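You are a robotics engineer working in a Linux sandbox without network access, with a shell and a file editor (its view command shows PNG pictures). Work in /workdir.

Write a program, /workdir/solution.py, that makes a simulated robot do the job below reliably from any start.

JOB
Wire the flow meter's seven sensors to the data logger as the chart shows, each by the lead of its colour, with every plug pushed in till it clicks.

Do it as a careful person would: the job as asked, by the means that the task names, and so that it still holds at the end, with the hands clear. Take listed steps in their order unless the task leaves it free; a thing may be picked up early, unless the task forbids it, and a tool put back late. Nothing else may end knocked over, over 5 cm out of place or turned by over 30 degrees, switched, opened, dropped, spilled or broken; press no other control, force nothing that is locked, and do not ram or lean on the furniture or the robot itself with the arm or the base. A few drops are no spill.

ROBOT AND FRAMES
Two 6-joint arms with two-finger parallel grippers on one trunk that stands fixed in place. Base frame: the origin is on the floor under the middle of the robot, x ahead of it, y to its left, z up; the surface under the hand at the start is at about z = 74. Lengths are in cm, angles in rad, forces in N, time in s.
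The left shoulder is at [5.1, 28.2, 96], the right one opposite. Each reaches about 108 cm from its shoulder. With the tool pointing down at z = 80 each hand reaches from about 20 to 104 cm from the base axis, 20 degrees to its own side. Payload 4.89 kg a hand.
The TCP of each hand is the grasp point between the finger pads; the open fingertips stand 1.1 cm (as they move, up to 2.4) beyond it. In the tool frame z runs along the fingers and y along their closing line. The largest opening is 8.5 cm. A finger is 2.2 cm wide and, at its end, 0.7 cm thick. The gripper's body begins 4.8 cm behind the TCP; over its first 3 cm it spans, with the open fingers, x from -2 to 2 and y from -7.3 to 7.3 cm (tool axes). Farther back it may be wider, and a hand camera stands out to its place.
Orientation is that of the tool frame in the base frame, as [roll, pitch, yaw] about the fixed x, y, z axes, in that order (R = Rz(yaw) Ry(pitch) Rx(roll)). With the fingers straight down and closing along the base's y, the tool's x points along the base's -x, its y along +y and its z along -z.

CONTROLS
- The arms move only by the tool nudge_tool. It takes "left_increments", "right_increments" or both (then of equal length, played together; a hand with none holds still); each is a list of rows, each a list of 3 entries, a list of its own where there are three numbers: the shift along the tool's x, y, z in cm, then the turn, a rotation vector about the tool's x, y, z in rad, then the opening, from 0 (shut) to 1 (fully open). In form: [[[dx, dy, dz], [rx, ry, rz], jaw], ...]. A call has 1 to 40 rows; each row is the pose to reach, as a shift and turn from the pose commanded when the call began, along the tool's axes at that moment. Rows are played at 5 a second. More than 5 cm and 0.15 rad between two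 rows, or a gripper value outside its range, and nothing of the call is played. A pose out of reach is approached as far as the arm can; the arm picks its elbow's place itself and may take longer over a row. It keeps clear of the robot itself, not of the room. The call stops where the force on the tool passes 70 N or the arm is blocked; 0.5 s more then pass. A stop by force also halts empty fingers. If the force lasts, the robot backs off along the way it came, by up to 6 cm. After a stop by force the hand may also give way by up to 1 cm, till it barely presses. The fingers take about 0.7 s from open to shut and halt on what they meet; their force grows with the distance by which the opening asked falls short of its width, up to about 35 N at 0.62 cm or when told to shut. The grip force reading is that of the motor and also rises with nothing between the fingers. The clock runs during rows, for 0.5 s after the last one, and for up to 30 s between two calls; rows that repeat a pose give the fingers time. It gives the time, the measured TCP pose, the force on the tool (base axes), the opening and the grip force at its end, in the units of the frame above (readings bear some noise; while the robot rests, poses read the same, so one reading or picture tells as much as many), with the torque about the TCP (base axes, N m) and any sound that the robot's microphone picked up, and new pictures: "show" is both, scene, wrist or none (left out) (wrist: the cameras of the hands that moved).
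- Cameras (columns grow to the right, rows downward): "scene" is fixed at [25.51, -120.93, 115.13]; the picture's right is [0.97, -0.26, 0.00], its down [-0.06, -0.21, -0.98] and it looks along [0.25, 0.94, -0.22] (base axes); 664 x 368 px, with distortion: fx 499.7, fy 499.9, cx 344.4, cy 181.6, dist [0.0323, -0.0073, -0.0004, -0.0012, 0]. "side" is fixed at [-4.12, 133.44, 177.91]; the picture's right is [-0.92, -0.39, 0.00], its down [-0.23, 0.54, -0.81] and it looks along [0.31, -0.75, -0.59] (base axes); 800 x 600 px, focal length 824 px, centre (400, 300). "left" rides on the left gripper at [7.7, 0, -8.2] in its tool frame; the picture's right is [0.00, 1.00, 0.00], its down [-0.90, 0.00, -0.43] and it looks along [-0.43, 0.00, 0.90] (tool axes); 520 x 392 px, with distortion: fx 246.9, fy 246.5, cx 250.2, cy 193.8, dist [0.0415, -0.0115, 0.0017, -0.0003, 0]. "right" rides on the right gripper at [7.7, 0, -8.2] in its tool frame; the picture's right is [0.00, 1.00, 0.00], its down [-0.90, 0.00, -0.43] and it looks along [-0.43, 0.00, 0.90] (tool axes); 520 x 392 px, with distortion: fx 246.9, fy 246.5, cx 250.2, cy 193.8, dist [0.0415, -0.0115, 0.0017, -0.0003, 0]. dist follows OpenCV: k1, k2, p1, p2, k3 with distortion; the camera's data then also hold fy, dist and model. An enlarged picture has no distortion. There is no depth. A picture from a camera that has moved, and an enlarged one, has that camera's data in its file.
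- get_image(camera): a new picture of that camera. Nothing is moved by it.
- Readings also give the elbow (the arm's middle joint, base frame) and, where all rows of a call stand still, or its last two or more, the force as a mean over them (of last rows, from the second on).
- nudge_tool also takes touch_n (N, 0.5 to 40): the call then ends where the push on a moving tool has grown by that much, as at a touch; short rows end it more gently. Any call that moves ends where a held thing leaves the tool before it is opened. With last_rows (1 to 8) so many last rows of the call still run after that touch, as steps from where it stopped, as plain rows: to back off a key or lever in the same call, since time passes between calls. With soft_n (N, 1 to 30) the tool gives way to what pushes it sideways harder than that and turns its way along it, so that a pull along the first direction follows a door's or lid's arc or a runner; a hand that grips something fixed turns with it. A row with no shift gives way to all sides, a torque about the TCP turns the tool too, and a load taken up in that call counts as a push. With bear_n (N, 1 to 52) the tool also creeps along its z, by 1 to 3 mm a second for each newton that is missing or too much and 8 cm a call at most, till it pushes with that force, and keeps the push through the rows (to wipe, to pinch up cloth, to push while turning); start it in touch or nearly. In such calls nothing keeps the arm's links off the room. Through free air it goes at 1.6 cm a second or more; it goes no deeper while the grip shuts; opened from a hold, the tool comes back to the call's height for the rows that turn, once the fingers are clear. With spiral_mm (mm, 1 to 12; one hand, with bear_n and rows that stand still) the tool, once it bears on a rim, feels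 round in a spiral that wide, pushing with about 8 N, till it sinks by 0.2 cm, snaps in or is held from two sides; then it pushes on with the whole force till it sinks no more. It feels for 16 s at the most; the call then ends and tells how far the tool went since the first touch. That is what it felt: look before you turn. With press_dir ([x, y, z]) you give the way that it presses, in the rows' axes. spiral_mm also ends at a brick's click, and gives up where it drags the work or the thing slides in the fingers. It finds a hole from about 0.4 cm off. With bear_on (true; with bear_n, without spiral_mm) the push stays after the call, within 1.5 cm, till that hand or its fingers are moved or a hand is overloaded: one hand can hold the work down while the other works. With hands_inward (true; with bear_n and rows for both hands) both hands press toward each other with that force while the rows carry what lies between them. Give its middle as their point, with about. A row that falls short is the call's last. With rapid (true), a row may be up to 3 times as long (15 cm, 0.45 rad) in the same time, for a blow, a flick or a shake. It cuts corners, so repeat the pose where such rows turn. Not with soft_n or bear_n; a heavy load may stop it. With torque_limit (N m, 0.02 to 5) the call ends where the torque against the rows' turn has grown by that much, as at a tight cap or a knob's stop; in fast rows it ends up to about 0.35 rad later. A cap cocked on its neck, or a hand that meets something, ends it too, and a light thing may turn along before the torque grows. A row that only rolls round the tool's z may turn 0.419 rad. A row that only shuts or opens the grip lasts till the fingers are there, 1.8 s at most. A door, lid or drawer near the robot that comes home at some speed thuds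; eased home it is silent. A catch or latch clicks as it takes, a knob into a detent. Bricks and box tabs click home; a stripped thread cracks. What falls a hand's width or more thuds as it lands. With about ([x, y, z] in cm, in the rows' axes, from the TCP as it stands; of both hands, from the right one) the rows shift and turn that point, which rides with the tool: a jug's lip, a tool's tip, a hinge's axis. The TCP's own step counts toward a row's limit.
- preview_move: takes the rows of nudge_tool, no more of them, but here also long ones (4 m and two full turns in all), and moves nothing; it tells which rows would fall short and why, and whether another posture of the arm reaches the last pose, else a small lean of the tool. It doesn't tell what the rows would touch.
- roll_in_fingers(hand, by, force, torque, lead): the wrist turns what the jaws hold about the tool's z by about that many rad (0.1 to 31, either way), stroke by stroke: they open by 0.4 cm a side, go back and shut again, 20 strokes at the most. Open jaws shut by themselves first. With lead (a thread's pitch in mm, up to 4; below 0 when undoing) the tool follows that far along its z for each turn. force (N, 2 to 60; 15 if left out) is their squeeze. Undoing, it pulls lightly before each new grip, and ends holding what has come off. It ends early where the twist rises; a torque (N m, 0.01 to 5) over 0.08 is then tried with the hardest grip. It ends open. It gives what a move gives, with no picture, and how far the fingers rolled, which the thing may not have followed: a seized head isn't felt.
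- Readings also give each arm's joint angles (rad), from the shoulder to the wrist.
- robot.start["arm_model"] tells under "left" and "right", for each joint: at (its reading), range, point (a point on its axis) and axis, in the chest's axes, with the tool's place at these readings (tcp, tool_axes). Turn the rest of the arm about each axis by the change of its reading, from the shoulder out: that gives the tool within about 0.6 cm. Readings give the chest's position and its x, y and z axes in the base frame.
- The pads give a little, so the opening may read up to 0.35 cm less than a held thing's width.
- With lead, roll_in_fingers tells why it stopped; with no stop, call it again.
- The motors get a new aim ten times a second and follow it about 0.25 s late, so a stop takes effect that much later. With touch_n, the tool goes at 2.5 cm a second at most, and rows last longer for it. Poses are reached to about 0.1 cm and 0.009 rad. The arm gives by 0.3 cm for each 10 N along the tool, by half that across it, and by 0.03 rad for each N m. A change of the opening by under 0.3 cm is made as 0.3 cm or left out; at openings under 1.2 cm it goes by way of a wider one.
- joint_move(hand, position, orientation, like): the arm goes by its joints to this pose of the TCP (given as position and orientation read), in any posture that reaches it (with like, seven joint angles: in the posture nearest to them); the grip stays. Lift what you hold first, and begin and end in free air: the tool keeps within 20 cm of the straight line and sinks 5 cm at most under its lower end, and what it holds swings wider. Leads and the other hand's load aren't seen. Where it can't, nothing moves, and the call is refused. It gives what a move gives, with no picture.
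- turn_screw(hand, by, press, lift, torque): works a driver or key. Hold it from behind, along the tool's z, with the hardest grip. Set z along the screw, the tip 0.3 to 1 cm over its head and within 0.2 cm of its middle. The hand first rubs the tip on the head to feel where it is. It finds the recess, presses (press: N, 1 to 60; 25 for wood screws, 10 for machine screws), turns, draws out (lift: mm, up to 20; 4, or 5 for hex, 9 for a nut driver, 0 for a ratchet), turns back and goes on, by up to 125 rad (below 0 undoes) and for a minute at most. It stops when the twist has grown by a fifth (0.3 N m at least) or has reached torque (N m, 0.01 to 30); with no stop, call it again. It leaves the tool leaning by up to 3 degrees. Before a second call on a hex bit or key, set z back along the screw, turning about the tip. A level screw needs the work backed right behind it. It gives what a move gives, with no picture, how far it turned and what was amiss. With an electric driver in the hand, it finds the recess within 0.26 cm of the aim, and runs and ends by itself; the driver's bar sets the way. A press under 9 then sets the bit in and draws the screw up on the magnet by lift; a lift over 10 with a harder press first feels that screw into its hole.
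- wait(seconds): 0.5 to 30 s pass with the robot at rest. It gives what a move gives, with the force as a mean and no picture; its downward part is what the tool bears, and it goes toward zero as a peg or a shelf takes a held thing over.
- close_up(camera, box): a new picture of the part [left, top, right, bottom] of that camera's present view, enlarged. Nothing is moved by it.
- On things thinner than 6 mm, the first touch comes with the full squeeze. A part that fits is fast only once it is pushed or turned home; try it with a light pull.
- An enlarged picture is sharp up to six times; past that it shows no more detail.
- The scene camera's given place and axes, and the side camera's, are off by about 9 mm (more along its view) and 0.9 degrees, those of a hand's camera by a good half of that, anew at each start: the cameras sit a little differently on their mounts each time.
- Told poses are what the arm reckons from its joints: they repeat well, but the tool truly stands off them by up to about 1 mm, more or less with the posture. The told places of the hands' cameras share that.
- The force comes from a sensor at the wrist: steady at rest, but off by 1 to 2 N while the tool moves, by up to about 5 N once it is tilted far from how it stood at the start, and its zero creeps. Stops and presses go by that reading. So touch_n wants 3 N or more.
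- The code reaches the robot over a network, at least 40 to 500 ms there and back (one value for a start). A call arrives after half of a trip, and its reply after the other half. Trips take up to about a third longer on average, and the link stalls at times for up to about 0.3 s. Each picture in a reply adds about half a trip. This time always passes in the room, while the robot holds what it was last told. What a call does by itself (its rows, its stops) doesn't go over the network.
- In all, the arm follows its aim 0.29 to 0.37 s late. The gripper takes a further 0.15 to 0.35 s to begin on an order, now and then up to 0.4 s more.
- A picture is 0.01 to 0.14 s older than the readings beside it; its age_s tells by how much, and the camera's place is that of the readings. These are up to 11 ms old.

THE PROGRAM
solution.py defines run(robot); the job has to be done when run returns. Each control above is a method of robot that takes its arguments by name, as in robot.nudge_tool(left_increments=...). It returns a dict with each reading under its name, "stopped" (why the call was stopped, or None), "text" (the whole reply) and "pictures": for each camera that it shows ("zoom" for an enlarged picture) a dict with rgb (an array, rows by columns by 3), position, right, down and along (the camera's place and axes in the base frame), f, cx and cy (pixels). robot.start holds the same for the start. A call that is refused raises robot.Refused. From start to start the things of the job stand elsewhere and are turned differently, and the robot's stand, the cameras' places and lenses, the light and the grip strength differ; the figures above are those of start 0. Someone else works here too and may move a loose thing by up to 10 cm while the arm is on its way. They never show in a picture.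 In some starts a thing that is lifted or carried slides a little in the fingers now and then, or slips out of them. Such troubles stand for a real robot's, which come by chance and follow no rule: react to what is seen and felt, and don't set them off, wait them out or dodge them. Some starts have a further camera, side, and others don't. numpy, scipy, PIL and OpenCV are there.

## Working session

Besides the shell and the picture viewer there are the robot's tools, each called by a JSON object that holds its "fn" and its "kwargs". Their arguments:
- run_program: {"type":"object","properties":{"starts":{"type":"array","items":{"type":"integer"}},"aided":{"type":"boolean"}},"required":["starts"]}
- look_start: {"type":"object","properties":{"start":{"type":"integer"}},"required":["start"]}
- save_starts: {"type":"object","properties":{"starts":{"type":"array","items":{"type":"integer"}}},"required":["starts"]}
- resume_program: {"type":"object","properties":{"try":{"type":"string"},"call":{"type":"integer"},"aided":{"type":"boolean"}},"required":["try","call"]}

Start 0 reads:
time_s: 0.0
left_position: [61.84, 24.97, 109.45]
left_orientation: [-3.141, 0.002, -3.142]
left_ft_force: [0.0, 0.0, 0.0]
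left_wrist_torque: [0.0, 0.0, 0.0]
left_gripper_width: 8.51
left_grasp_force: 0.0
left_joint angles: [0.065, 0.185, 0.0, 1.492, 1.679, 1.571, 0.063]
left_elbow: [13.77, 40.8, 137.81]
right_position: [50.26, -24.88, 108.98]
right_orientation: [-3.142, 0.0, -3.14]
right_ft_force: [0.0, 0.0, 0.0]
right_wrist_torque: [0.0, 0.0, 0.0]
right_gripper_width: 8.51
right_grasp_force: 0.0
right_joint angles: [0.084, -0.079, 0.0, 1.78, 1.702, 1.571, 0.082]
right_elbow: [2.71, -41.61, 138.41]
chest position: [-0.01, 0.01, 96.0]
chest axes: [[1.0, 0.0, 0.0], [0.0, 1.0, 0.0], [0.0, 0.0, 1.0]]
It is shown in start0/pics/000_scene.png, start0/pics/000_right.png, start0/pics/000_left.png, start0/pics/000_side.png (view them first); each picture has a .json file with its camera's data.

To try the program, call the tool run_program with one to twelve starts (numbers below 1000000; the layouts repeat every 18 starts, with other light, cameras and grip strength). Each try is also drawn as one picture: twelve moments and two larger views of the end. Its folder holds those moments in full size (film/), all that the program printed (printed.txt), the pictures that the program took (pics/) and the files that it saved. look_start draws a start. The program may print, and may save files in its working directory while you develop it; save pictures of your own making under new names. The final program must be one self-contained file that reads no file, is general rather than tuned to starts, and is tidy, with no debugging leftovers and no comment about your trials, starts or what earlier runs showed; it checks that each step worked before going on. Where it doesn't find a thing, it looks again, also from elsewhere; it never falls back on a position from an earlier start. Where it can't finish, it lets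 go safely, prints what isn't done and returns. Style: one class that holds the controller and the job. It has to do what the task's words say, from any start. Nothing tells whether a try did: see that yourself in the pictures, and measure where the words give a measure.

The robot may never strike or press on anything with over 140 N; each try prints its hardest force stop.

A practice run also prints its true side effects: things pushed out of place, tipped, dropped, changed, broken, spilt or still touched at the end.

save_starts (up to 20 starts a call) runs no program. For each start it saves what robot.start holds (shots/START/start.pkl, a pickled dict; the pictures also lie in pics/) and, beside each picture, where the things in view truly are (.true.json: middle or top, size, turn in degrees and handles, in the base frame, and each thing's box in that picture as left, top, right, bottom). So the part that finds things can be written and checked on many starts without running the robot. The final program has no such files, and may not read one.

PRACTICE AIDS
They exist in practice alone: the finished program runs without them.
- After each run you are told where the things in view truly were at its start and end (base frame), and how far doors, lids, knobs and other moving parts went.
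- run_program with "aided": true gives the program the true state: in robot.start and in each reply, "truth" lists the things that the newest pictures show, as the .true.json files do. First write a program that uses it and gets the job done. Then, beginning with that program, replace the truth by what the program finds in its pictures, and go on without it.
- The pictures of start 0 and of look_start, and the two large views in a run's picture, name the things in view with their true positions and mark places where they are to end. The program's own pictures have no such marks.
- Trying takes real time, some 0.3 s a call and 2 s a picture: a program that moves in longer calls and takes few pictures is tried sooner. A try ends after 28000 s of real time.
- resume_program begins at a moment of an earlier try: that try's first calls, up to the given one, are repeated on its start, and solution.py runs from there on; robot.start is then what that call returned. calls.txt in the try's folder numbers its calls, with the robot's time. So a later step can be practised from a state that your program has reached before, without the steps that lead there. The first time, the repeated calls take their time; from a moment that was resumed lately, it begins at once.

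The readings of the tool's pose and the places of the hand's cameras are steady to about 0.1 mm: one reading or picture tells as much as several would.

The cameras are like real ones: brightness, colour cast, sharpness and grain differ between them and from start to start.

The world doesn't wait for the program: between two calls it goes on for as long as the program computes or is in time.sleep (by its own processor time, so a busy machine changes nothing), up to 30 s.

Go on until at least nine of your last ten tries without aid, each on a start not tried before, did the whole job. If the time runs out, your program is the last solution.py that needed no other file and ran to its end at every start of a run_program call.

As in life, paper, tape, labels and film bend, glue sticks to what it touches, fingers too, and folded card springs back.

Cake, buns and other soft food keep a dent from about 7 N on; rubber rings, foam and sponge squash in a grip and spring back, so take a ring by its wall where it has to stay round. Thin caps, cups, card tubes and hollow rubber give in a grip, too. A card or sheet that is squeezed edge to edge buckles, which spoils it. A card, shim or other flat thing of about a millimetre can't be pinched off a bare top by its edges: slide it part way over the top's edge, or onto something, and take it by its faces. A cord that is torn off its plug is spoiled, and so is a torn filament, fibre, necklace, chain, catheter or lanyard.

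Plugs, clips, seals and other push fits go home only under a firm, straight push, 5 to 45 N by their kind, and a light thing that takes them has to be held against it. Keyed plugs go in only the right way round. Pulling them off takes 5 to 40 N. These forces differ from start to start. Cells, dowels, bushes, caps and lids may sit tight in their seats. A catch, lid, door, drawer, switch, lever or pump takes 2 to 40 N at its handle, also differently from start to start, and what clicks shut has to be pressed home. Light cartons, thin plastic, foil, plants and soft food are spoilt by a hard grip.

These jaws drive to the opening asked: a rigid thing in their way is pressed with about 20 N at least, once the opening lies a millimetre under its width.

```bash
cd /workdir; ls -laR . | head -50; cat start0/pics/*.json; nproc; free -g; python3 -c "import cv2, scipy, numpy; print(cv2.__version__, scipy.__version__, numpy.__version__)"
```

```text
.:
total 16
drwxr-xr-x  4 agent agent 4096 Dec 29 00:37 .
drwxr-xr-x 22 root  root  4096 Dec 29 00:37 ..
drwxr-xr-x  2 agent agent 4096 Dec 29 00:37 pics
drwxr-xr-x  3 agent agent 4096 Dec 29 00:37 start0

./pics:
total 8
drwxr-xr-x 2 agent agent 4096 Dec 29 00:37 .
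drwxr-xr-x 4 agent agent 4096 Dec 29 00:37 ..

./start0:
total 12
drwxr-xr-x 3 agent agent 4096 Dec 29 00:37 .
drwxr-xr-x 4 agent agent 4096 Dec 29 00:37 ..
drwxr-xr-x 2 agent agent 4096 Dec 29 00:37 pics

./start0/pics:
total 1644
drwxr-xr-x 2 agent agent   4096 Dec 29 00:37 .
drwxr-xr-x 3 agent agent   4096 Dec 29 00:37 ..
-rw-r--r-- 1 agent agent    271 Jan  1  1970 000_left.json
-rw-r--r-- 1 agent agent 288652 Jan  1  1970 000_left.png
-rw-r--r-- 1 agent agent    272 Jan  1  1970 000_right.json
-rw-r--r-- 1 agent agent 271578 Jan  1  1970 000_right.png
-rw-r--r-- 1 agent agent    277 Jan  1  1970 000_scene.json
-rw-r--r-- 1 agent agent 362862 Jan  1  1970 000_scene.png
-rw-r--r-- 1 agent agent    198 Jan  1  1970 000_side.json
-rw-r--r-- 1 agent agent 728327 Jan  1  1970 000_side.png
{"position": [54.17, 25.0, 117.58], "right": [0.0004, 1.0, 0.0005], "down": [0.9023, -0.0004, 0.4311], "along": [0.4311, 0.0002, -0.9023], "f": 246.9, "cx": 250.2, "cy": 193.8, "fy": 246.5, "dist": [0.0415, -0.0115, 0.0017, -0.0003, 0], "model": "radial", "age_s": 0.024}{"position": [42.54, -24.92, 117.15], "right": [-0.0016, 1.0, 0.0003], "down": [0.9035, 0.0013, 0.4287], "along": [0.4287, 0.001, -0.9035], "f": 246.9, "cx": 250.2, "cy": 193.8, "fy": 246.5, "dist": [0.0415, -0.0115, 0.0017, -0.0003, 0], "model": "radial", "age_s": 0.028}{"position": [25.51, -120.93, 115.13], "right": [0.9659, -0.2591, 0.0], "down": [-0.057, -0.2123, -0.9755], "along": [0.2527, 0.9422, -0.2198], "f": 499.7, "cx": 344.4, "cy": 181.6, "fy": 499.9, "dist": [0.0323, -0.0073, -0.0004, -0.0012, 0], "model": "radial", "age_s": 0.043}{"position": [-4.12, 133.44, 177.91], "right": [-0.9217, -0.3879, 0.0], "down": [-0.2276, 0.5408, -0.8098], "along": [0.3141, -0.7464, -0.5867], "f": 824.2, "cx": 400.0, "cy": 300.0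, "age_s": 0.015}2
               total        used        free      shared  buff/cache   available
Mem:               3           0           3           0           0           3
Swap:              0           0           0
4.12.0 1.16.1 2.3.5
```

View /workdir/start0/pics/000_scene.png

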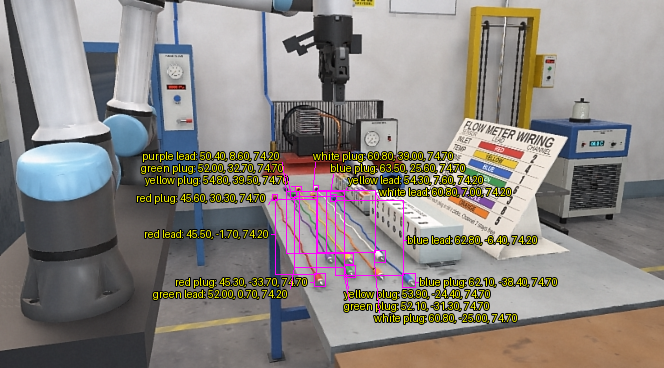

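View /workdir/start0/pics/000_right.png

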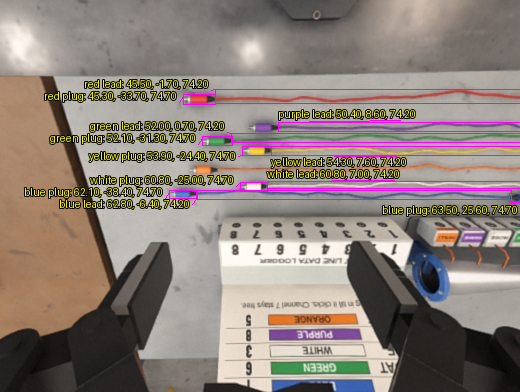

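View /workdir/start0/pics/000_left.png

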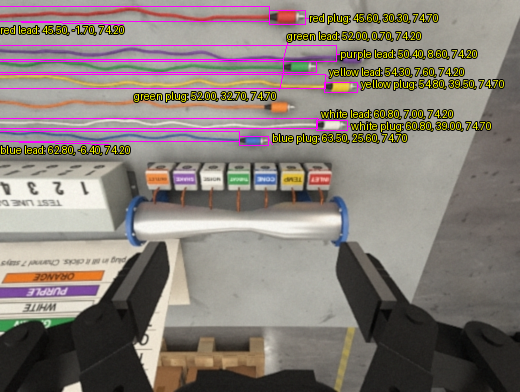

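View /workdir/start0/pics/000_side.png

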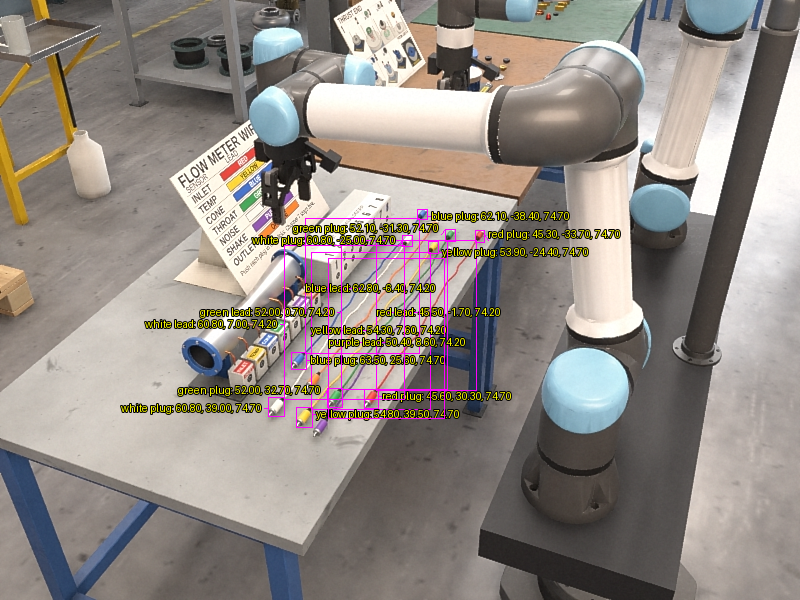

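{"fn": "save_starts", "kwargs": {"starts": [0,1,2,3,4,5,6,7,8,9,10,11,12,13,14,15,16,17]}}

```text
shots/0: start.pkl, pics/000_scene.true.json, pics/000_right.true.json, pics/000_left.true.json, pics/000_side.true.json
shots/1: start.pkl, pics/000_scene.true.json, pics/000_right.true.json, pics/000_left.true.json, pics/000_side.true.json
shots/2: start.pkl, pics/000_scene.true.json, pics/000_right.true.json, pics/000_left.true.json, pics/000_side.true.json
shots/3: start.pkl, pics/000_scene.true.json, pics/000_right.true.json, pics/000_left.true.json, pics/000_side.true.json
shots/4: start.pkl, pics/000_scene.true.json, pics/000_right.true.json, pics/000_left.true.json, pics/000_side.true.json
shots/5: start.pkl, pics/000_scene.true.json, pics/000_right.true.json, pics/000_left.true.json, pics/000_side.true.json
shots/6: start.pkl, pics/000_scene.true.json, pics/000_right.true.json, pics/000_left.true.json, pics/000_side.true.json
shots/7: start.pkl, pics/000_scene.true.json, pics/000_right.true.json, pics/000_left.true.json, pics/000_side.true.json
shots/8: start.pkl, pics/000_scene.true.json, pics/000_right.true.json, pics/000_left.true.json, pics/000_side.true.json
shots/9: start.pkl, pics/000_scene.true.json, pics/000_right.true.json, pics/000_left.true.json, pics/000_side.true.json
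shots/10: start.pkl, pics/000_scene.true.json, pics/000_right.true.json, pics/000_left.true.json, pics/000_side.true.json
shots/11: start.pkl, pics/000_scene.true.json, pics/000_right.true.json, pics/000_left.true.json, pics/000_side.true.json
shots/12: start.pkl, pics/000_scene.true.json, pics/000_right.true.json, pics/000_left.true.json, pics/000_side.true.json
shots/13: start.pkl, pics/000_scene.true.json, pics/000_right.true.json, pics/000_left.true.json, pics/000_side.true.json
shots/14: start.pkl, pics/000_scene.true.json, pics/000_right.true.json, pics/000_left.true.json, pics/000_side.true.json
shots/15: start.pkl, pics/000_scene.true.json, pics/000_right.true.json, pics/000_left.true.json, pics/000_side.true.json
shots/16: start.pkl, pics/000_scene.true.json, pics/000_right.true.json, pics/000_left.true.json, pics/000_side.true.json
shots/17: start.pkl, pics/000_scene.true.json, pics/000_right.true.json, pics/000_left.true.json, pics/000_side.true.json
```

```bash
cd /workdir; ls shots/0 shots/0/pics; for c in scene side left right; do echo $c; cat shots/0/pics/000_$c.true.json; echo; done; python3 -c "
import pickle
d=pickle.load(open('shots/0/start.pkl','rb'))
for k,v in d.items():
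    if k=='pictures':
        for c,p in v.items(): print(c,{a:(b if a!='rgb' else b.shape) for a,b in p.items()})
    else: print(k,repr(v))
"
```

```text
shots/0:
pics
start.pkl

shots/0/pics:
000_left.json
000_left.png
000_left.true.json
000_right.json
000_right.png
000_right.true.json
000_scene.json
000_scene.png
000_scene.true.json
000_side.json
000_side.png
000_side.true.json
scene
{"time_s": 0.0, "things": [{"name": "red lead", "centre": [45.5, -1.7, 74.2], "corners": [[45.6, 27.8, 74.7], [45.4, -31.2, 74.7], [45.4, -31.2, 74.7], [45.6, 27.8, 74.7]], "top_z": 74.7, "box": [275, 199, 316, 274]}, {"name": "red plug", "centre": [45.6, 30.3, 74.7], "size": [1.5, 1.5, 5.0], "yaw": 180.0, "tilt": 90, "foot_top_z": [73.7, 75.7], "box": [272, 194, 277, 200]}, {"name": "red plug", "centre": [45.3, -33.7, 74.7], "size": [1.5, 1.5, 5.0], "yaw": 0.0, "tilt": 90, "foot_top_z": [73.7, 75.7], "box": [314, 273, 325, 286]}, {"name": "yellow lead", "centre": [54.3, 7.6, 74.2], "corners": [[54.8, 37.1, 74.7], [53.9, -21.9, 74.7], [53.9, -21.9, 74.7], [54.8, 37.1, 74.7]], "top_z": 74.7, "box": [299, 191, 344, 253]}, {"name": "yellow plug", "centre": [54.8, 39.5, 74.7], "size": [1.5, 1.5, 5.0], "yaw": 179.0, "tilt": 90, "foot_top_z": [73.7, 75.7], "box": [295, 186, 301, 191]}, {"name": "yellow plug", "centre": [53.9, -24.4, 74.7], "size": [1.5, 1.5, 5.0], "yaw": -1.0, "tilt": 90, "foot_top_z": [73.7, 75.7], "box": [344, 253, 353, 264]}, {"name": "blue lead", "centre": [62.8, -6.4, 74.2], "corners": [[63.4, 23.1, 74.7], [62.2, -35.9, 74.7], [62.2, -35.9, 74.7], [63.4, 23.1, 74.7]], "top_z": 74.7, "box": [335, 200, 403, 275]}, {"name": "blue plug", "centre": [63.5, 25.6, 74.7], "size": [1.5, 1.5, 5.0], "yaw": 179.0, "tilt": 90, "foot_top_z": [73.7, 75.7], "box": [330, 194, 336, 201]},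 {"name": "blue plug", "centre": [62.1, -38.4, 74.7], "size": [1.5, 1.5, 5.0], "yaw": -1.0, "tilt": 90, "foot_top_z": [73.7, 75.7], "box": [402, 273, 415, 287]}, {"name": "green lead", "centre": [52.0, 0.7, 74.2], "corners": [[52.0, 30.2, 74.7], [52.1, -28.8, 74.7], [52.1, -28.8, 74.7], [52.0, 30.2, 74.7]], "top_z": 74.7, "box": [294, 196, 344, 267]}, {"name": "green plug", "centre": [52.0, 32.7, 74.7], "size": [1.5, 1.5, 5.0], "yaw": -180.0, "tilt": 90, "foot_top_z": [73.7, 75.7], "box": [290, 191, 296, 197]}, {"name": "green plug", "centre": [52.1, -31.3, 74.7], "size": [1.5, 1.5, 5.0], "yaw": 0.0, "tilt": 90, "foot_top_z": [73.7, 75.7], "box": [344, 265, 355, 277]}, {"name": "white lead", "centre": [60.8, 7.0, 74.2], "corners": [[60.8, 36.5, 74.7], [60.8, -22.5, 74.7], [60.8, -22.5, 74.7], [60.8, 36.5, 74.7]], "top_z": 74.7, "box": [317, 190, 375, 252]}, {"name": "white plug", "centre": [60.8, 39.0, 74.7], "size": [1.5, 1.5, 5.0], "yaw": 180.0, "tilt": 90, "foot_top_z": [73.7, 75.7], "box": [313, 185, 318, 191]}, {"name": "white plug", "centre": [60.8, -25.0, 74.7], "size": [1.5, 1.5, 5.0], "yaw": 0.0, "tilt": 90, "foot_top_z": [73.7, 75.7], "box": [374, 250, 385, 262]}, {"name": "purple lead", "centre": [50.4, 8.6, 74.2], "corners": [[50.7, 38.1, 74.7], [49.9, -20.9, 74.7], [49.9, -20.9, 74.7], [50.7, 38.1, 74.7]], "top_z": 74.7, "box": [286, 191, 326, 253]}]}
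side
{"time_s": 0.0, "things": [{"name": "red lead", "centre": [45.5, -1.7, 74.2], "corners": [[45.6, 27.8, 74.7], [45.4, -31.2, 74.7], [45.4, -31.2, 74.7], [45.6, 27.8, 74.7]], "top_z": 74.7, "box": [376, 240, 476, 390]}, {"name": "red plug", "centre": [45.6, 30.3, 74.7], "size": [1.5, 1.5, 5.0], "yaw": 180.0, "tilt": 90, "foot_top_z": [73.7, 75.7], "box": [364, 389, 378, 408]}, {"name": "red plug", "centre": [45.3, -33.7, 74.7], "size": [1.5, 1.5, 5.0], "yaw": 0.0, "tilt": 90, "foot_top_z": [73.7, 75.7], "box": [475, 230, 484, 242]}, {"name": "yellow lead", "centre": [54.3, 7.6, 74.2], "corners": [[54.8, 37.1, 74.7], [53.9, -21.9, 74.7], [53.9, -21.9, 74.7], [54.8, 37.1, 74.7]], "top_z": 74.7, "box": [311, 252, 430, 409]}, {"name": "yellow plug", "centre": [54.8, 39.5, 74.7], "size": [1.5, 1.5, 5.0], "yaw": 179.0, "tilt": 90, "foot_top_z": [73.7, 75.7], "box": [296, 407, 312, 427]}, {"name": "yellow plug", "centre": [53.9, -24.4, 74.7], "size": [1.5, 1.5, 5.0], "yaw": -1.0, "tilt": 90, "foot_top_z": [73.7, 75.7], "box": [428, 241, 438, 253]}, {"name": "blue lead", "centre": [62.8, -6.4, 74.2], "corners": [[63.4, 23.1, 74.7], [62.2, -35.9, 74.7], [62.2, -35.9, 74.7], [63.4, 23.1, 74.7]], "top_z": 74.7, "box": [305, 218, 419, 353]}, {"name": "blue plug", "centre": [63.5, 25.6, 74.7], "size": [1.5, 1.5, 5.0], "yaw": 179.0, "tilt": 90, "foot_top_z": [73.7, 75.7], "box": [291, 352, 306, 369]}, {"name": "blue plug", "centre": [62.1, -38.4, 74.7], "size": [1.5, 1.5, 5.0], "yaw": -1.0, "tilt": 90, "foot_top_z": [73.7, 75.7], "box": [417, 209, 427, 219]}, {"name": "green lead", "centre": [52.0, 0.7, 74.2], "corners": [[52.0, 30.2, 74.7], [52.1, -28.8, 74.7], [52.1, -28.8, 74.7], [52.0, 30.2, 74.7]], "top_z": 74.7, "box": [341, 240, 447, 389]}, {"name": "green plug", "centre": [52.0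, 32.7, 74.7], "size": [1.5, 1.5, 5.0], "yaw": -180.0, "tilt": 90, "foot_top_z": [73.7, 75.7], "box": [327, 388, 342, 407]}, {"name": "green plug", "centre": [52.1, -31.3, 74.7], "size": [1.5, 1.5, 5.0], "yaw": 0.0, "tilt": 90, "foot_top_z": [73.7, 75.7], "box": [445, 229, 455, 241]}, {"name": "white lead", "centre": [60.8, 7.0, 74.2], "corners": [[60.8, 36.5, 74.7], [60.8, -22.5, 74.7], [60.8, -22.5, 74.7], [60.8, 36.5, 74.7]], "top_z": 74.7, "box": [284, 245, 404, 399]}, {"name": "white plug", "centre": [60.8, 39.0, 74.7], "size": [1.5, 1.5, 5.0], "yaw": 180.0, "tilt": 90, "foot_top_z": [73.7, 75.7], "box": [268, 397, 284, 416]}, {"name": "white plug", "centre": [60.8, -25.0, 74.7], "size": [1.5, 1.5, 5.0], "yaw": 0.0, "tilt": 90, "foot_top_z": [73.7, 75.7], "box": [402, 235, 412, 246]}, {"name": "purple lead", "centre": [50.4, 8.6, 74.2], "corners": [[50.7, 38.1, 74.7], [49.9, -20.9, 74.7], [49.9, -20.9, 74.7], [50.7, 38.1, 74.7]], "top_z": 74.7, "box": [328, 258, 444, 418]}]}
left
{"time_s": 0.0, "things": [{"name": "red lead", "centre": [45.5, -1.7, 74.2], "corners": [[45.6, 27.8, 74.7], [45.4, -31.2, 74.7], [45.4, -31.2, 74.7], [45.6, 27.8, 74.7]], "top_z": 74.7, "box": [-22, 6, 269, 21]}, {"name": "red plug", "centre": [45.6, 30.3, 74.7], "size": [1.5, 1.5, 5.0], "yaw": 180.0, "tilt": 90, "foot_top_z": [73.7, 75.7], "box": [269, 10, 305, 24]}, {"name": "red plug", "centre": [45.3, -33.7, 74.7], "size": [1.5, 1.5, 5.0], "yaw": 0.0, "tilt": 90, "foot_top_z": [73.7, 75.7]}, {"name": "yellow lead", "centre": [54.3, 7.6, 74.2], "corners": [[54.8, 37.1, 74.7], [53.9, -21.9, 74.7], [53.9, -21.9, 74.7], [54.8, 37.1, 74.7]], "top_z": 74.7, "box": [-22, 74, 325, 88]}, {"name": "yellow plug", "centre": [54.8, 39.5, 74.7], "size": [1.5, 1.5, 5.0], "yaw": 179.0, "tilt": 90, "foot_top_z":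 [73.7, 75.7], "box": [324, 82, 357, 92]}, {"name": "yellow plug", "centre": [53.9, -24.4, 74.7], "size": [1.5, 1.5, 5.0], "yaw": -1.0, "tilt": 90, "foot_top_z": [73.7, 75.7]}, {"name": "blue lead", "centre": [62.8, -6.4, 74.2], "corners": [[63.4, 23.1, 74.7], [62.2, -35.9, 74.7], [62.2, -35.9, 74.7], [63.4, 23.1, 74.7]], "top_z": 74.7, "box": [-22, 131, 239, 141]}, {"name": "blue plug", "centre": [63.5, 25.6, 74.7], "size": [1.5, 1.5, 5.0], "yaw": 179.0, "tilt": 90, "foot_top_z": [73.7, 75.7], "box": [239, 136, 268, 145]}, {"name": "blue plug", "centre": [62.1, -38.4, 74.7], "size": [1.5, 1.5, 5.0], "yaw": -1.0, "tilt": 90, "foot_top_z": [73.7, 75.7]}, {"name": "green lead", "centre": [52.0, 0.7, 74.2], "corners": [[52.0, 30.2, 74.7], [52.1, -28.8, 74.7], [52.1, -28.8, 74.7], [52.0, 30.2, 74.7]], "top_z": 74.7, "box": [-22, 59, 283, 72]}, {"name": "green plug", "centre": [52.0, 32.7, 74.7], "size": [1.5, 1.5, 5.0], "yaw": -180.0, "tilt": 90, "foot_top_z": [73.7, 75.7], "box": [283, 61, 316, 72]}, {"name": "green plug", "centre": [52.1, -31.3, 74.7], "size": [1.5, 1.5, 5.0], "yaw": 0.0, "tilt": 90, "foot_top_z": [73.7, 75.7]}, {"name": "white lead", "centre": [60.8, 7.0, 74.2], "corners": [[60.8, 36.5, 74.7], [60.8, -22.5, 74.7], [60.8, -22.5, 74.7], [60.8, 36.5, 74.7]], "top_z": 74.7, "box": [-22, 118, 317, 128]}, {"name": "white plug", "centre": [60.8, 39.0, 74.7], "size": [1.5, 1.5, 5.0], "yaw": 180.0, "tilt": 90, "foot_top_z": [73.7, 75.7], "box": [316, 120, 347, 130]}, {"name": "white plug", "centre": [60.8, -25.0, 74.7], "size": [1.5, 1.5, 5.0], "yaw": 0.0, "tilt": 90, "foot_top_z": [73.7, 75.7]}, {"name": "purple lead", "centre": [50.4, 8.6, 74.2], "corners": [[50.7, 38.1, 74.7], [49.9, -20.9, 74.7], [49.9, -20.9, 74.7], [50.7, 38.1, 74.7]], "top_z": 74.7, "box":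 [-22, 45, 336, 61]}]}
right
{"time_s": 0.0, "things": [{"name": "red lead", "centre": [45.5, -1.7, 74.2], "corners": [[45.6, 27.8, 74.7], [45.4, -31.2, 74.7], [45.4, -31.2, 74.7], [45.6, 27.8, 74.7]], "top_z": 74.7, "box": [215, 89, 522, 103]}, {"name": "red plug", "centre": [45.6, 30.3, 74.7], "size": [1.5, 1.5, 5.0], "yaw": 180.0, "tilt": 90, "foot_top_z": [73.7, 75.7]}, {"name": "red plug", "centre": [45.3, -33.7, 74.7], "size": [1.5, 1.5, 5.0], "yaw": 0.0, "tilt": 90, "foot_top_z": [73.7, 75.7], "box": [183, 94, 215, 104]}, {"name": "yellow lead", "centre": [54.3, 7.6, 74.2], "corners": [[54.8, 37.1, 74.7], [53.9, -21.9, 74.7], [53.9, -21.9, 74.7], [54.8, 37.1, 74.7]], "top_z": 74.7, "box": [271, 146, 521, 155]}, {"name": "yellow plug", "centre": [54.8, 39.5, 74.7], "size": [1.5, 1.5, 5.0], "yaw": 179.0, "tilt": 90, "foot_top_z": [73.7, 75.7]}, {"name": "yellow plug", "centre": [53.9, -24.4, 74.7], "size": [1.5, 1.5, 5.0], "yaw": -1.0, "tilt": 90, "foot_top_z": [73.7, 75.7], "box": [242, 146, 271, 155]}, {"name": "blue lead", "centre": [62.8, -6.4, 74.2], "corners": [[63.4, 23.1, 74.7], [62.2, -35.9, 74.7], [62.2, -35.9, 74.7], [63.4, 23.1, 74.7]], "top_z": 74.7, "box": [196, 190, 511, 199]}, {"name": "blue plug", "centre": [63.5, 25.6, 74.7], "size": [1.5, 1.5, 5.0], "yaw": 179.0, "tilt": 90, "foot_top_z": [73.7, 75.7], "box": [509, 193, 522, 202]}, {"name": "blue plug", "centre": [62.1, -38.4, 74.7], "size": [1.5, 1.5, 5.0], "yaw": -1.0, "tilt": 90, "foot_top_z": [73.7, 75.7], "box": [169, 190, 197, 198]}, {"name": "green lead", "centre": [52.0, 0.7, 74.2], "corners": [[52.0, 30.2, 74.7], [52.1, -28.8, 74.7], [52.1, -28.8, 74.7], [52.0, 30.2, 74.7]], "top_z": 74.7, "box": [231, 133, 522, 142]}, {"name": "green plug", "centre": [52.0, 32.7, 74.7], "size": [1.5, 1.5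, 5.0], "yaw": -180.0, "tilt": 90, "foot_top_z": [73.7, 75.7]}, {"name": "green plug", "centre": [52.1, -31.3, 74.7], "size": [1.5, 1.5, 5.0], "yaw": 0.0, "tilt": 90, "foot_top_z": [73.7, 75.7], "box": [202, 136, 232, 145]}, {"name": "white lead", "centre": [60.8, 7.0, 74.2], "corners": [[60.8, 36.5, 74.7], [60.8, -22.5, 74.7], [60.8, -22.5, 74.7], [60.8, 36.5, 74.7]], "top_z": 74.7, "box": [267, 181, 521, 188]}, {"name": "white plug", "centre": [60.8, 39.0, 74.7], "size": [1.5, 1.5, 5.0], "yaw": 180.0, "tilt": 90, "foot_top_z": [73.7, 75.7]}, {"name": "white plug", "centre": [60.8, -25.0, 74.7], "size": [1.5, 1.5, 5.0], "yaw": 0.0, "tilt": 90, "foot_top_z": [73.7, 75.7], "box": [240, 182, 267, 191]}, {"name": "purple lead", "centre": [50.4, 8.6, 74.2], "corners": [[50.7, 38.1, 74.7], [49.9, -20.9, 74.7], [49.9, -20.9, 74.7], [50.7, 38.1, 74.7]], "top_z": 74.7, "box": [278, 122, 522, 131]}]}
stopped None
text 'time_s: 0.0\nleft_position: [61.84, 24.97, 109.45]\nleft_orientation: [-3.141, 0.002, -3.142]\nleft_ft_force: [0.0, 0.0, 0.0]\nleft_wrist_torque: [0.0, 0.0, 0.0]\nleft_gripper_width: 8.51\nleft_grasp_force: 0.0\nleft_joint angles: [0.065, 0.185, 0.0, 1.492, 1.679, 1.571, 0.063]\nleft_elbow: [13.77, 40.8, 137.81]\nright_position: [50.26, -24.88, 108.98]\nright_orientation: [-3.142, 0.0, -3.14]\nright_ft_force: [0.0, 0.0, 0.0]\nright_wrist_torque: [0.0, 0.0, 0.0]\nright_gripper_width: 8.51\nright_grasp_force: 0.0\nright_joint angles: [0.084, -0.079, 0.0, 1.78, 1.702, 1.571, 0.082]\nright_elbow: [2.71, -41.61, 138.41]\nchest position: [-0.01, 0.01, 96.0]\nchest axes: [[1.0, 0.0, 0.0], [0.0, 1.0, 0.0], [0.0, 0.0, 1.0]]'
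time_s 0.0
left_position [61.84, 24.97, 109.45]
left_orientation [-3.141, 0.002, -3.142]
left_ft_force [0.0, 0.0, 0.0]
left_wrist_torque [0.0, 0.0, 0.0]
left_gripper_width 8.51
left_grasp_force 0.0
left_joint angles [0.065, 0.185, 0.0, 1.492, 1.679, 1.571, 0.063]
left_elbow [13.77, 40.8, 137.81]
right_position [50.26, -24.88, 108.98]
right_orientation [-3.142, 0.0, -3.14]
right_ft_force [0.0, 0.0, 0.0]
right_wrist_torque [0.0, 0.0, 0.0]
right_gripper_width 8.51
right_grasp_force 0.0
right_joint angles [0.084, -0.079, 0.0, 1.78, 1.702, 1.571, 0.082]
right_elbow [2.71, -41.61, 138.41]
chest position [-0.01, 0.01, 96.0]
chest axes [[1.0, 0.0, 0.0], [0.0, 1.0, 0.0], [0.0, 0.0, 1.0]]
scene {'position': array([  25.51, -120.93,  115.13]), 'right': array([ 0.9659, -0.2591,  0.    ]), 'down': array([-0.057 , -0.2123, -0.9755]), 'along': array([ 0.2527,  0.9422, -0.2198]), 'f': 499.7, 'cx': 344.4, 'cy': 181.6, 'fy': 499.9, 'dist': array([ 0.0323, -0.0073, -0.0004, -0.0012,  0.    ]), 'model': 'radial', 'age_s': 0.043, 'rgb': (368, 664, 3)}
right {'position': array([ 42.54, -24.92, 117.15]), 'right': array([-1.6e-03,  1.0e+00,  3.0e-04]), 'down': array([0.9035, 0.0013, 0.4287]), 'along': array([ 0.4287,  0.001 , -0.9035]), 'f': 246.9, 'cx': 250.2, 'cy': 193.8, 'fy': 246.5, 'dist': array([ 0.0415, -0.0115,  0.0017, -0.0003,  0.    ]), 'model': 'radial', 'age_s': 0.028, 'rgb': (392, 520, 3)}
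left {'position': array([ 54.17,  25.  , 117.58]), 'right': array([4.e-04, 1.e+00, 5.e-04]), 'down': array([ 9.023e-01, -4.000e-04,  4.311e-01]), 'along': array([ 4.311e-01,  2.000e-04, -9.023e-01]), 'f': 246.9, 'cx': 250.2, 'cy': 193.8, 'fy': 246.5, 'dist': array([ 0.0415, -0.0115,  0.0017, -0.0003,  0.    ]), 'model': 'radial', 'age_s': 0.024, 'rgb': (392, 520, 3)}
side {'position': array([ -4.12, 133.44, 177.91]), 'right': array([-0.9217, -0.3879,  0.    ]), 'down': array([-0.2276,  0.5408, -0.8098]), 'along': array([ 0.3141, -0.7464, -0.5867]), 'f': 824.2, 'cx': 400.0, 'cy': 300.0, 'age_s': 0.015, 'rgb': (600, 800, 3)}
arm_model {'left': {'at': [0.0644, 0.18518, 0.0, 1.49138, 1.67813, 1.5708, 0.06353], 'range': [[-2.96706, 2.96706], [-1.65806, 1.95477], [0.0, 0.0], [0.03491, 2.86234], [-1.15192, 4.76475], [-2.96706, 2.96706], [-3.05433, 3.05433]], 'point': [[6.0, 42.0, 0.0], [5.11, 28.23, 0.0], [5.11, 28.23, 0.0], [13.77, 40.8, 41.77], [52.67, 38.29, 37.63], [51.85, 25.61, 37.63], [61.84, 24.97, 27.65]], 'axis': [[0.0, 0.0, -1.0], [0.0644, 0.9979, 0.0], [0.0, 0.0, 0.0], [0.0644, 0.9979, 0.0], [-0.0644, -0.9979, 0.0], [0.9979, -0.0644, 0.0015], [-0.0015, 0.0001, 1.0]], 'slides': [False, False, False, False, False, False, False], 'tcp': [61.86, 24.97, 13.44], 'tool_axes': [[-1.0, 0.0009, -0.0015], [0.0009, 1.0, -0.0001], [0.0015, -0.0001, -1.0]]}, 'right': {'at': [0.08325, -0.07784, 0.0, 1.78093, 1.70222, 1.57097, 0.08221], 'range': [[-2.96706, 2.96706], [-1.65806, 1.95477], [0.0, 0.0], [0.03491, 2.86234], [-1.15192, 4.76475], [-2.96706, 2.96706], [-3.05433, 3.05433]], 'point': [[6.0, -42.0, 0.0], [4.85, -28.25, 0.0], [4.85, -28.25, 0.0], [2.65, -41.58, 42.37], [41.37, -38.35, 37.2], [40.32, -25.69, 37.2], [50.28, -24.86, 27.19]], 'axis': [[0.0, 0.0, 1.0], [-0.0831, 0.9965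, 0.0], [0.0, 0.0, 0.0], [-0.0831, 0.9965, 0.0], [0.0831, -0.9965, 0.0], [-0.9965, -0.0831, 0.0009], [-0.0009, -0.0002, -1.0]], 'slides': [False, False, False, False, False, False, False], 'tcp': [50.26, -24.87, 12.99], 'tool_axes': [[-1.0, -0.0011, 0.0009], [-0.0011, 1.0, -0.0002], [-0.0009, -0.0002, -1.0]]}}
```

```bash
cd /workdir; mkdir -p dev; cat > dev/mont.py <<'E'
import pickle, numpy as np, cv2
for cam,cols,name in (('scene',3,'scene'),('left',4,'left'),('right',4,'right')):
  for part in range(2):
    ims=[]
    for s in range(part*9,part*9+9):
        d=pickle.load(open(f'shots/{s}/start.pkl','rb'))
        im=d['pictures'][cam]['rgb'].copy()
        cv2.putText(im,str(s),(5,25),0,0.9,(255,255,0),2)
        ims.append(im)
    rows=[np.hstack(ims[i:i+3]) for i in range(0,9,3)]
    cv2.imwrite(f'dev/m_{name}{part}.png',np.vstack(rows)[...,::-1])
for s in range(18):
    d=pickle.load(open(f'shots/{s}/start.pkl','rb'))
    print(s,d['left_position'],d['left_orientation'],d['right_position'],d['right_orientation'],d['chest position'],d['chest axes'][0],list(d['pictures']),d['pictures']['left']['rgb'].shape,d['pictures']['left']['f'],d['pictures']['right']['f'],d['pictures']['scene']['position'])
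E
python3 dev/mont.py
```

```text
0 [61.84, 24.97, 109.45] [-3.141, 0.002, -3.142] [50.26, -24.88, 108.98] [-3.142, 0.0, -3.14] [-0.01, 0.01, 96.0] [1.0, 0.0, 0.0] ['scene', 'right', 'left', 'side'] (392, 520, 3) 246.9 246.9 [  25.51 -120.93  115.13]
1 [54.67, 12.31, 107.5] [-3.141, 0.0, 3.142] [53.46, -34.28, 101.82] [3.141, 0.0, -3.141] [0.0, -0.0, 96.0] [1.0, 0.0, 0.0] ['scene', 'right', 'left', 'side'] (392, 520, 3) 246.9 246.9 [  6.71  73.15 112.57]
2 [54.7, 12.15, 106.13] [3.141, 0.0, 3.142] [54.13, -33.95, 105.65] [3.141, -0.002, -3.14] [0.0, 0.0, 96.0] [1.0, 0.0004, 0.0] ['scene', 'right', 'left', 'side'] (392, 520, 3) 246.9 246.9 [  3.54 -71.26 117.33]
3 [50.18, 24.95, 111.25] [3.142, 0.0, 3.14] [62.77, -19.69, 103.56] [-3.14, -0.001, -3.141] [0.01, 0.01, 95.99] [1.0, 0.0, 0.0] ['scene', 'right', 'left', 'side'] (392, 520, 3) 246.9 246.9 [ 24.16 -71.92 125.17]
4 [52.16, 20.59, 110.89] [-3.142, 0.0, -3.141] [61.33, -25.63, 111.45] [-3.142, 0.0, -3.142] [-0.0, 0.01, 96.0] [1.0, 0.0, 0.0] ['scene', 'right', 'left', 'side'] (392, 520, 3) 246.9 246.9 [ 44.18 -83.69 117.4 ]
5 [59.26, 16.37, 105.69] [3.141, 0.002, -3.14] [60.58, -30.26, 106.17] [-3.14, -0.002, 3.141] [-0.0, -0.01, 96.0] [1.0, 0.0004, 0.0] ['scene', 'right', 'left', 'side'] (392, 520, 3) 246.9 246.9 [ -5.94 -55.61 123.2 ]
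6 [54.77, 11.99, 109.34] [3.142, 0.002, -3.14] [57.42, -33.95, 104.39] [-3.141, 0.0, 3.141] [-0.01, -0.01, 95.99] [1.0, 0.0004, 0.0] ['scene', 'right', 'left', 'side'] (392, 520, 3) 246.9 246.9 [   2.09 -116.17  131.63]
7 [57.6, 18.54, 107.42] [3.141, 0.002, 3.141] [51.1, -30.84, 105.98] [-3.142, 0.0, 3.141] [-0.02, 0.0, 96.0] [1.0, 0.0, 0.0] ['scene', 'right', 'left', 'side'] (392, 520, 3) 246.9 246.9 [ 76.24 -95.82 124.57]
8 [53.99, 15.11, 109.69] [3.141, 0.0, 3.141] [59.89, -41.71, 101.69] [-3.142, 0.0, -3.142] [0.0, 0.01, 95.99] [1.0, 0.0, 0.0] ['scene', 'right', 'left', 'side'] (392, 520, 3) 246.9 246.9 [  1.13 -77.27 130.16]
9 [54.32, 13.73, 111.57] [3.142, -0.002, 3.141] [62.82, -38.32, 108.79] [-3.14, 0.0, -3.14] [0.02, 0.0, 95.98] [1.0, 0.0004, 0.0] ['scene', 'right', 'left', 'side'] (392, 520, 3) 246.9 246.9 [   2.15 -106.32  144.09]
10 [57.75, 33.04, 106.84] [3.14, 0.0, 3.14] [54.76, -12.17, 111.51] [3.141, 0.0, 3.142] [0.01, -0.0, 96.0] [1.0, 0.0, 0.0] ['scene', 'right', 'left', 'side'] (392, 520, 3) 246.9 246.9 [ 17.97 -72.28 118.33]
11 [60.45, 24.23, 111.26] [-3.141, 0.0, 3.141] [53.18, -17.76, 102.16] [3.141, 0.0, 3.142] [0.0, 0.01, 95.99] [1.0, 0.0, 0.0] ['scene', 'right', 'left', 'side'] (392, 520, 3) 246.9 246.9 [ 23.79  73.92 126.25]
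12 [50.47, 24.43, 107.76] [-3.142, 0.0, -3.142] [53.65, -16.41, 103.91] [-3.141, 0.0, 3.14] [-0.01, -0.0, 96.0] [1.0, 0.0, 0.0] ['scene', 'right', 'left', 'side'] (392, 520, 3) 246.9 246.9 [  7.41  80.61 131.45]
13 [60.28, 15.94, 101.38] [3.141, 0.0, -3.14] [54.54, -38.32, 110.69] [-3.138, 0.0, -3.14] [0.0, -0.0, 96.01] [1.0, 0.0004, 0.0] ['scene', 'right', 'left', 'side'] (392, 520, 3) 246.9 246.9 [ 23.33 -88.32 129.63]
14 [56.02, -2.37, 105.07] [-3.142, 0.0, -3.14] [40.48, -45.96, 104.66] [-3.139, 0.001, -3.141] [-0.0, -0.0, 96.0] [1.0, 0.0004, 0.0] ['scene', 'right', 'left', 'side'] (392, 520, 3) 246.9 246.9 [   2.08 -119.53  131.22]
15 [54.8, 11.93, 111.2] [-3.141, 0.0, 3.141] [55.63, -43.09, 101.64] [-3.141, 0.002, -3.14] [-0.0, -0.0, 96.0] [1.0, 0.0, 0.0] ['scene', 'right', 'left', 'side'] (392, 520, 3) 246.9 246.9 [ 36.96 -99.05 125.14]
16 [54.99, 11.0, 112.21] [-3.142, 0.0, -3.14] [61.63, -37.13, 109.18] [-3.14, 0.0, -3.14] [0.02, 0.02, 95.99] [1.0, 0.0004, 0.0] ['scene', 'right', 'left', 'side'] (392, 520, 3) 246.9 246.9 [ 26.47  66.05 129.08]
17 [51.99, 20.98, 111.41] [-3.141, 0.0, 3.141] [51.61, -21.86, 108.74] [3.141, 0.0, -3.14] [-0.01, -0.01, 96.0] [1.0, 0.0, 0.0] ['scene', 'right', 'left', 'side'] (392, 520, 3) 246.9 246.9 [ 28.03 -91.01 132.96]
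```

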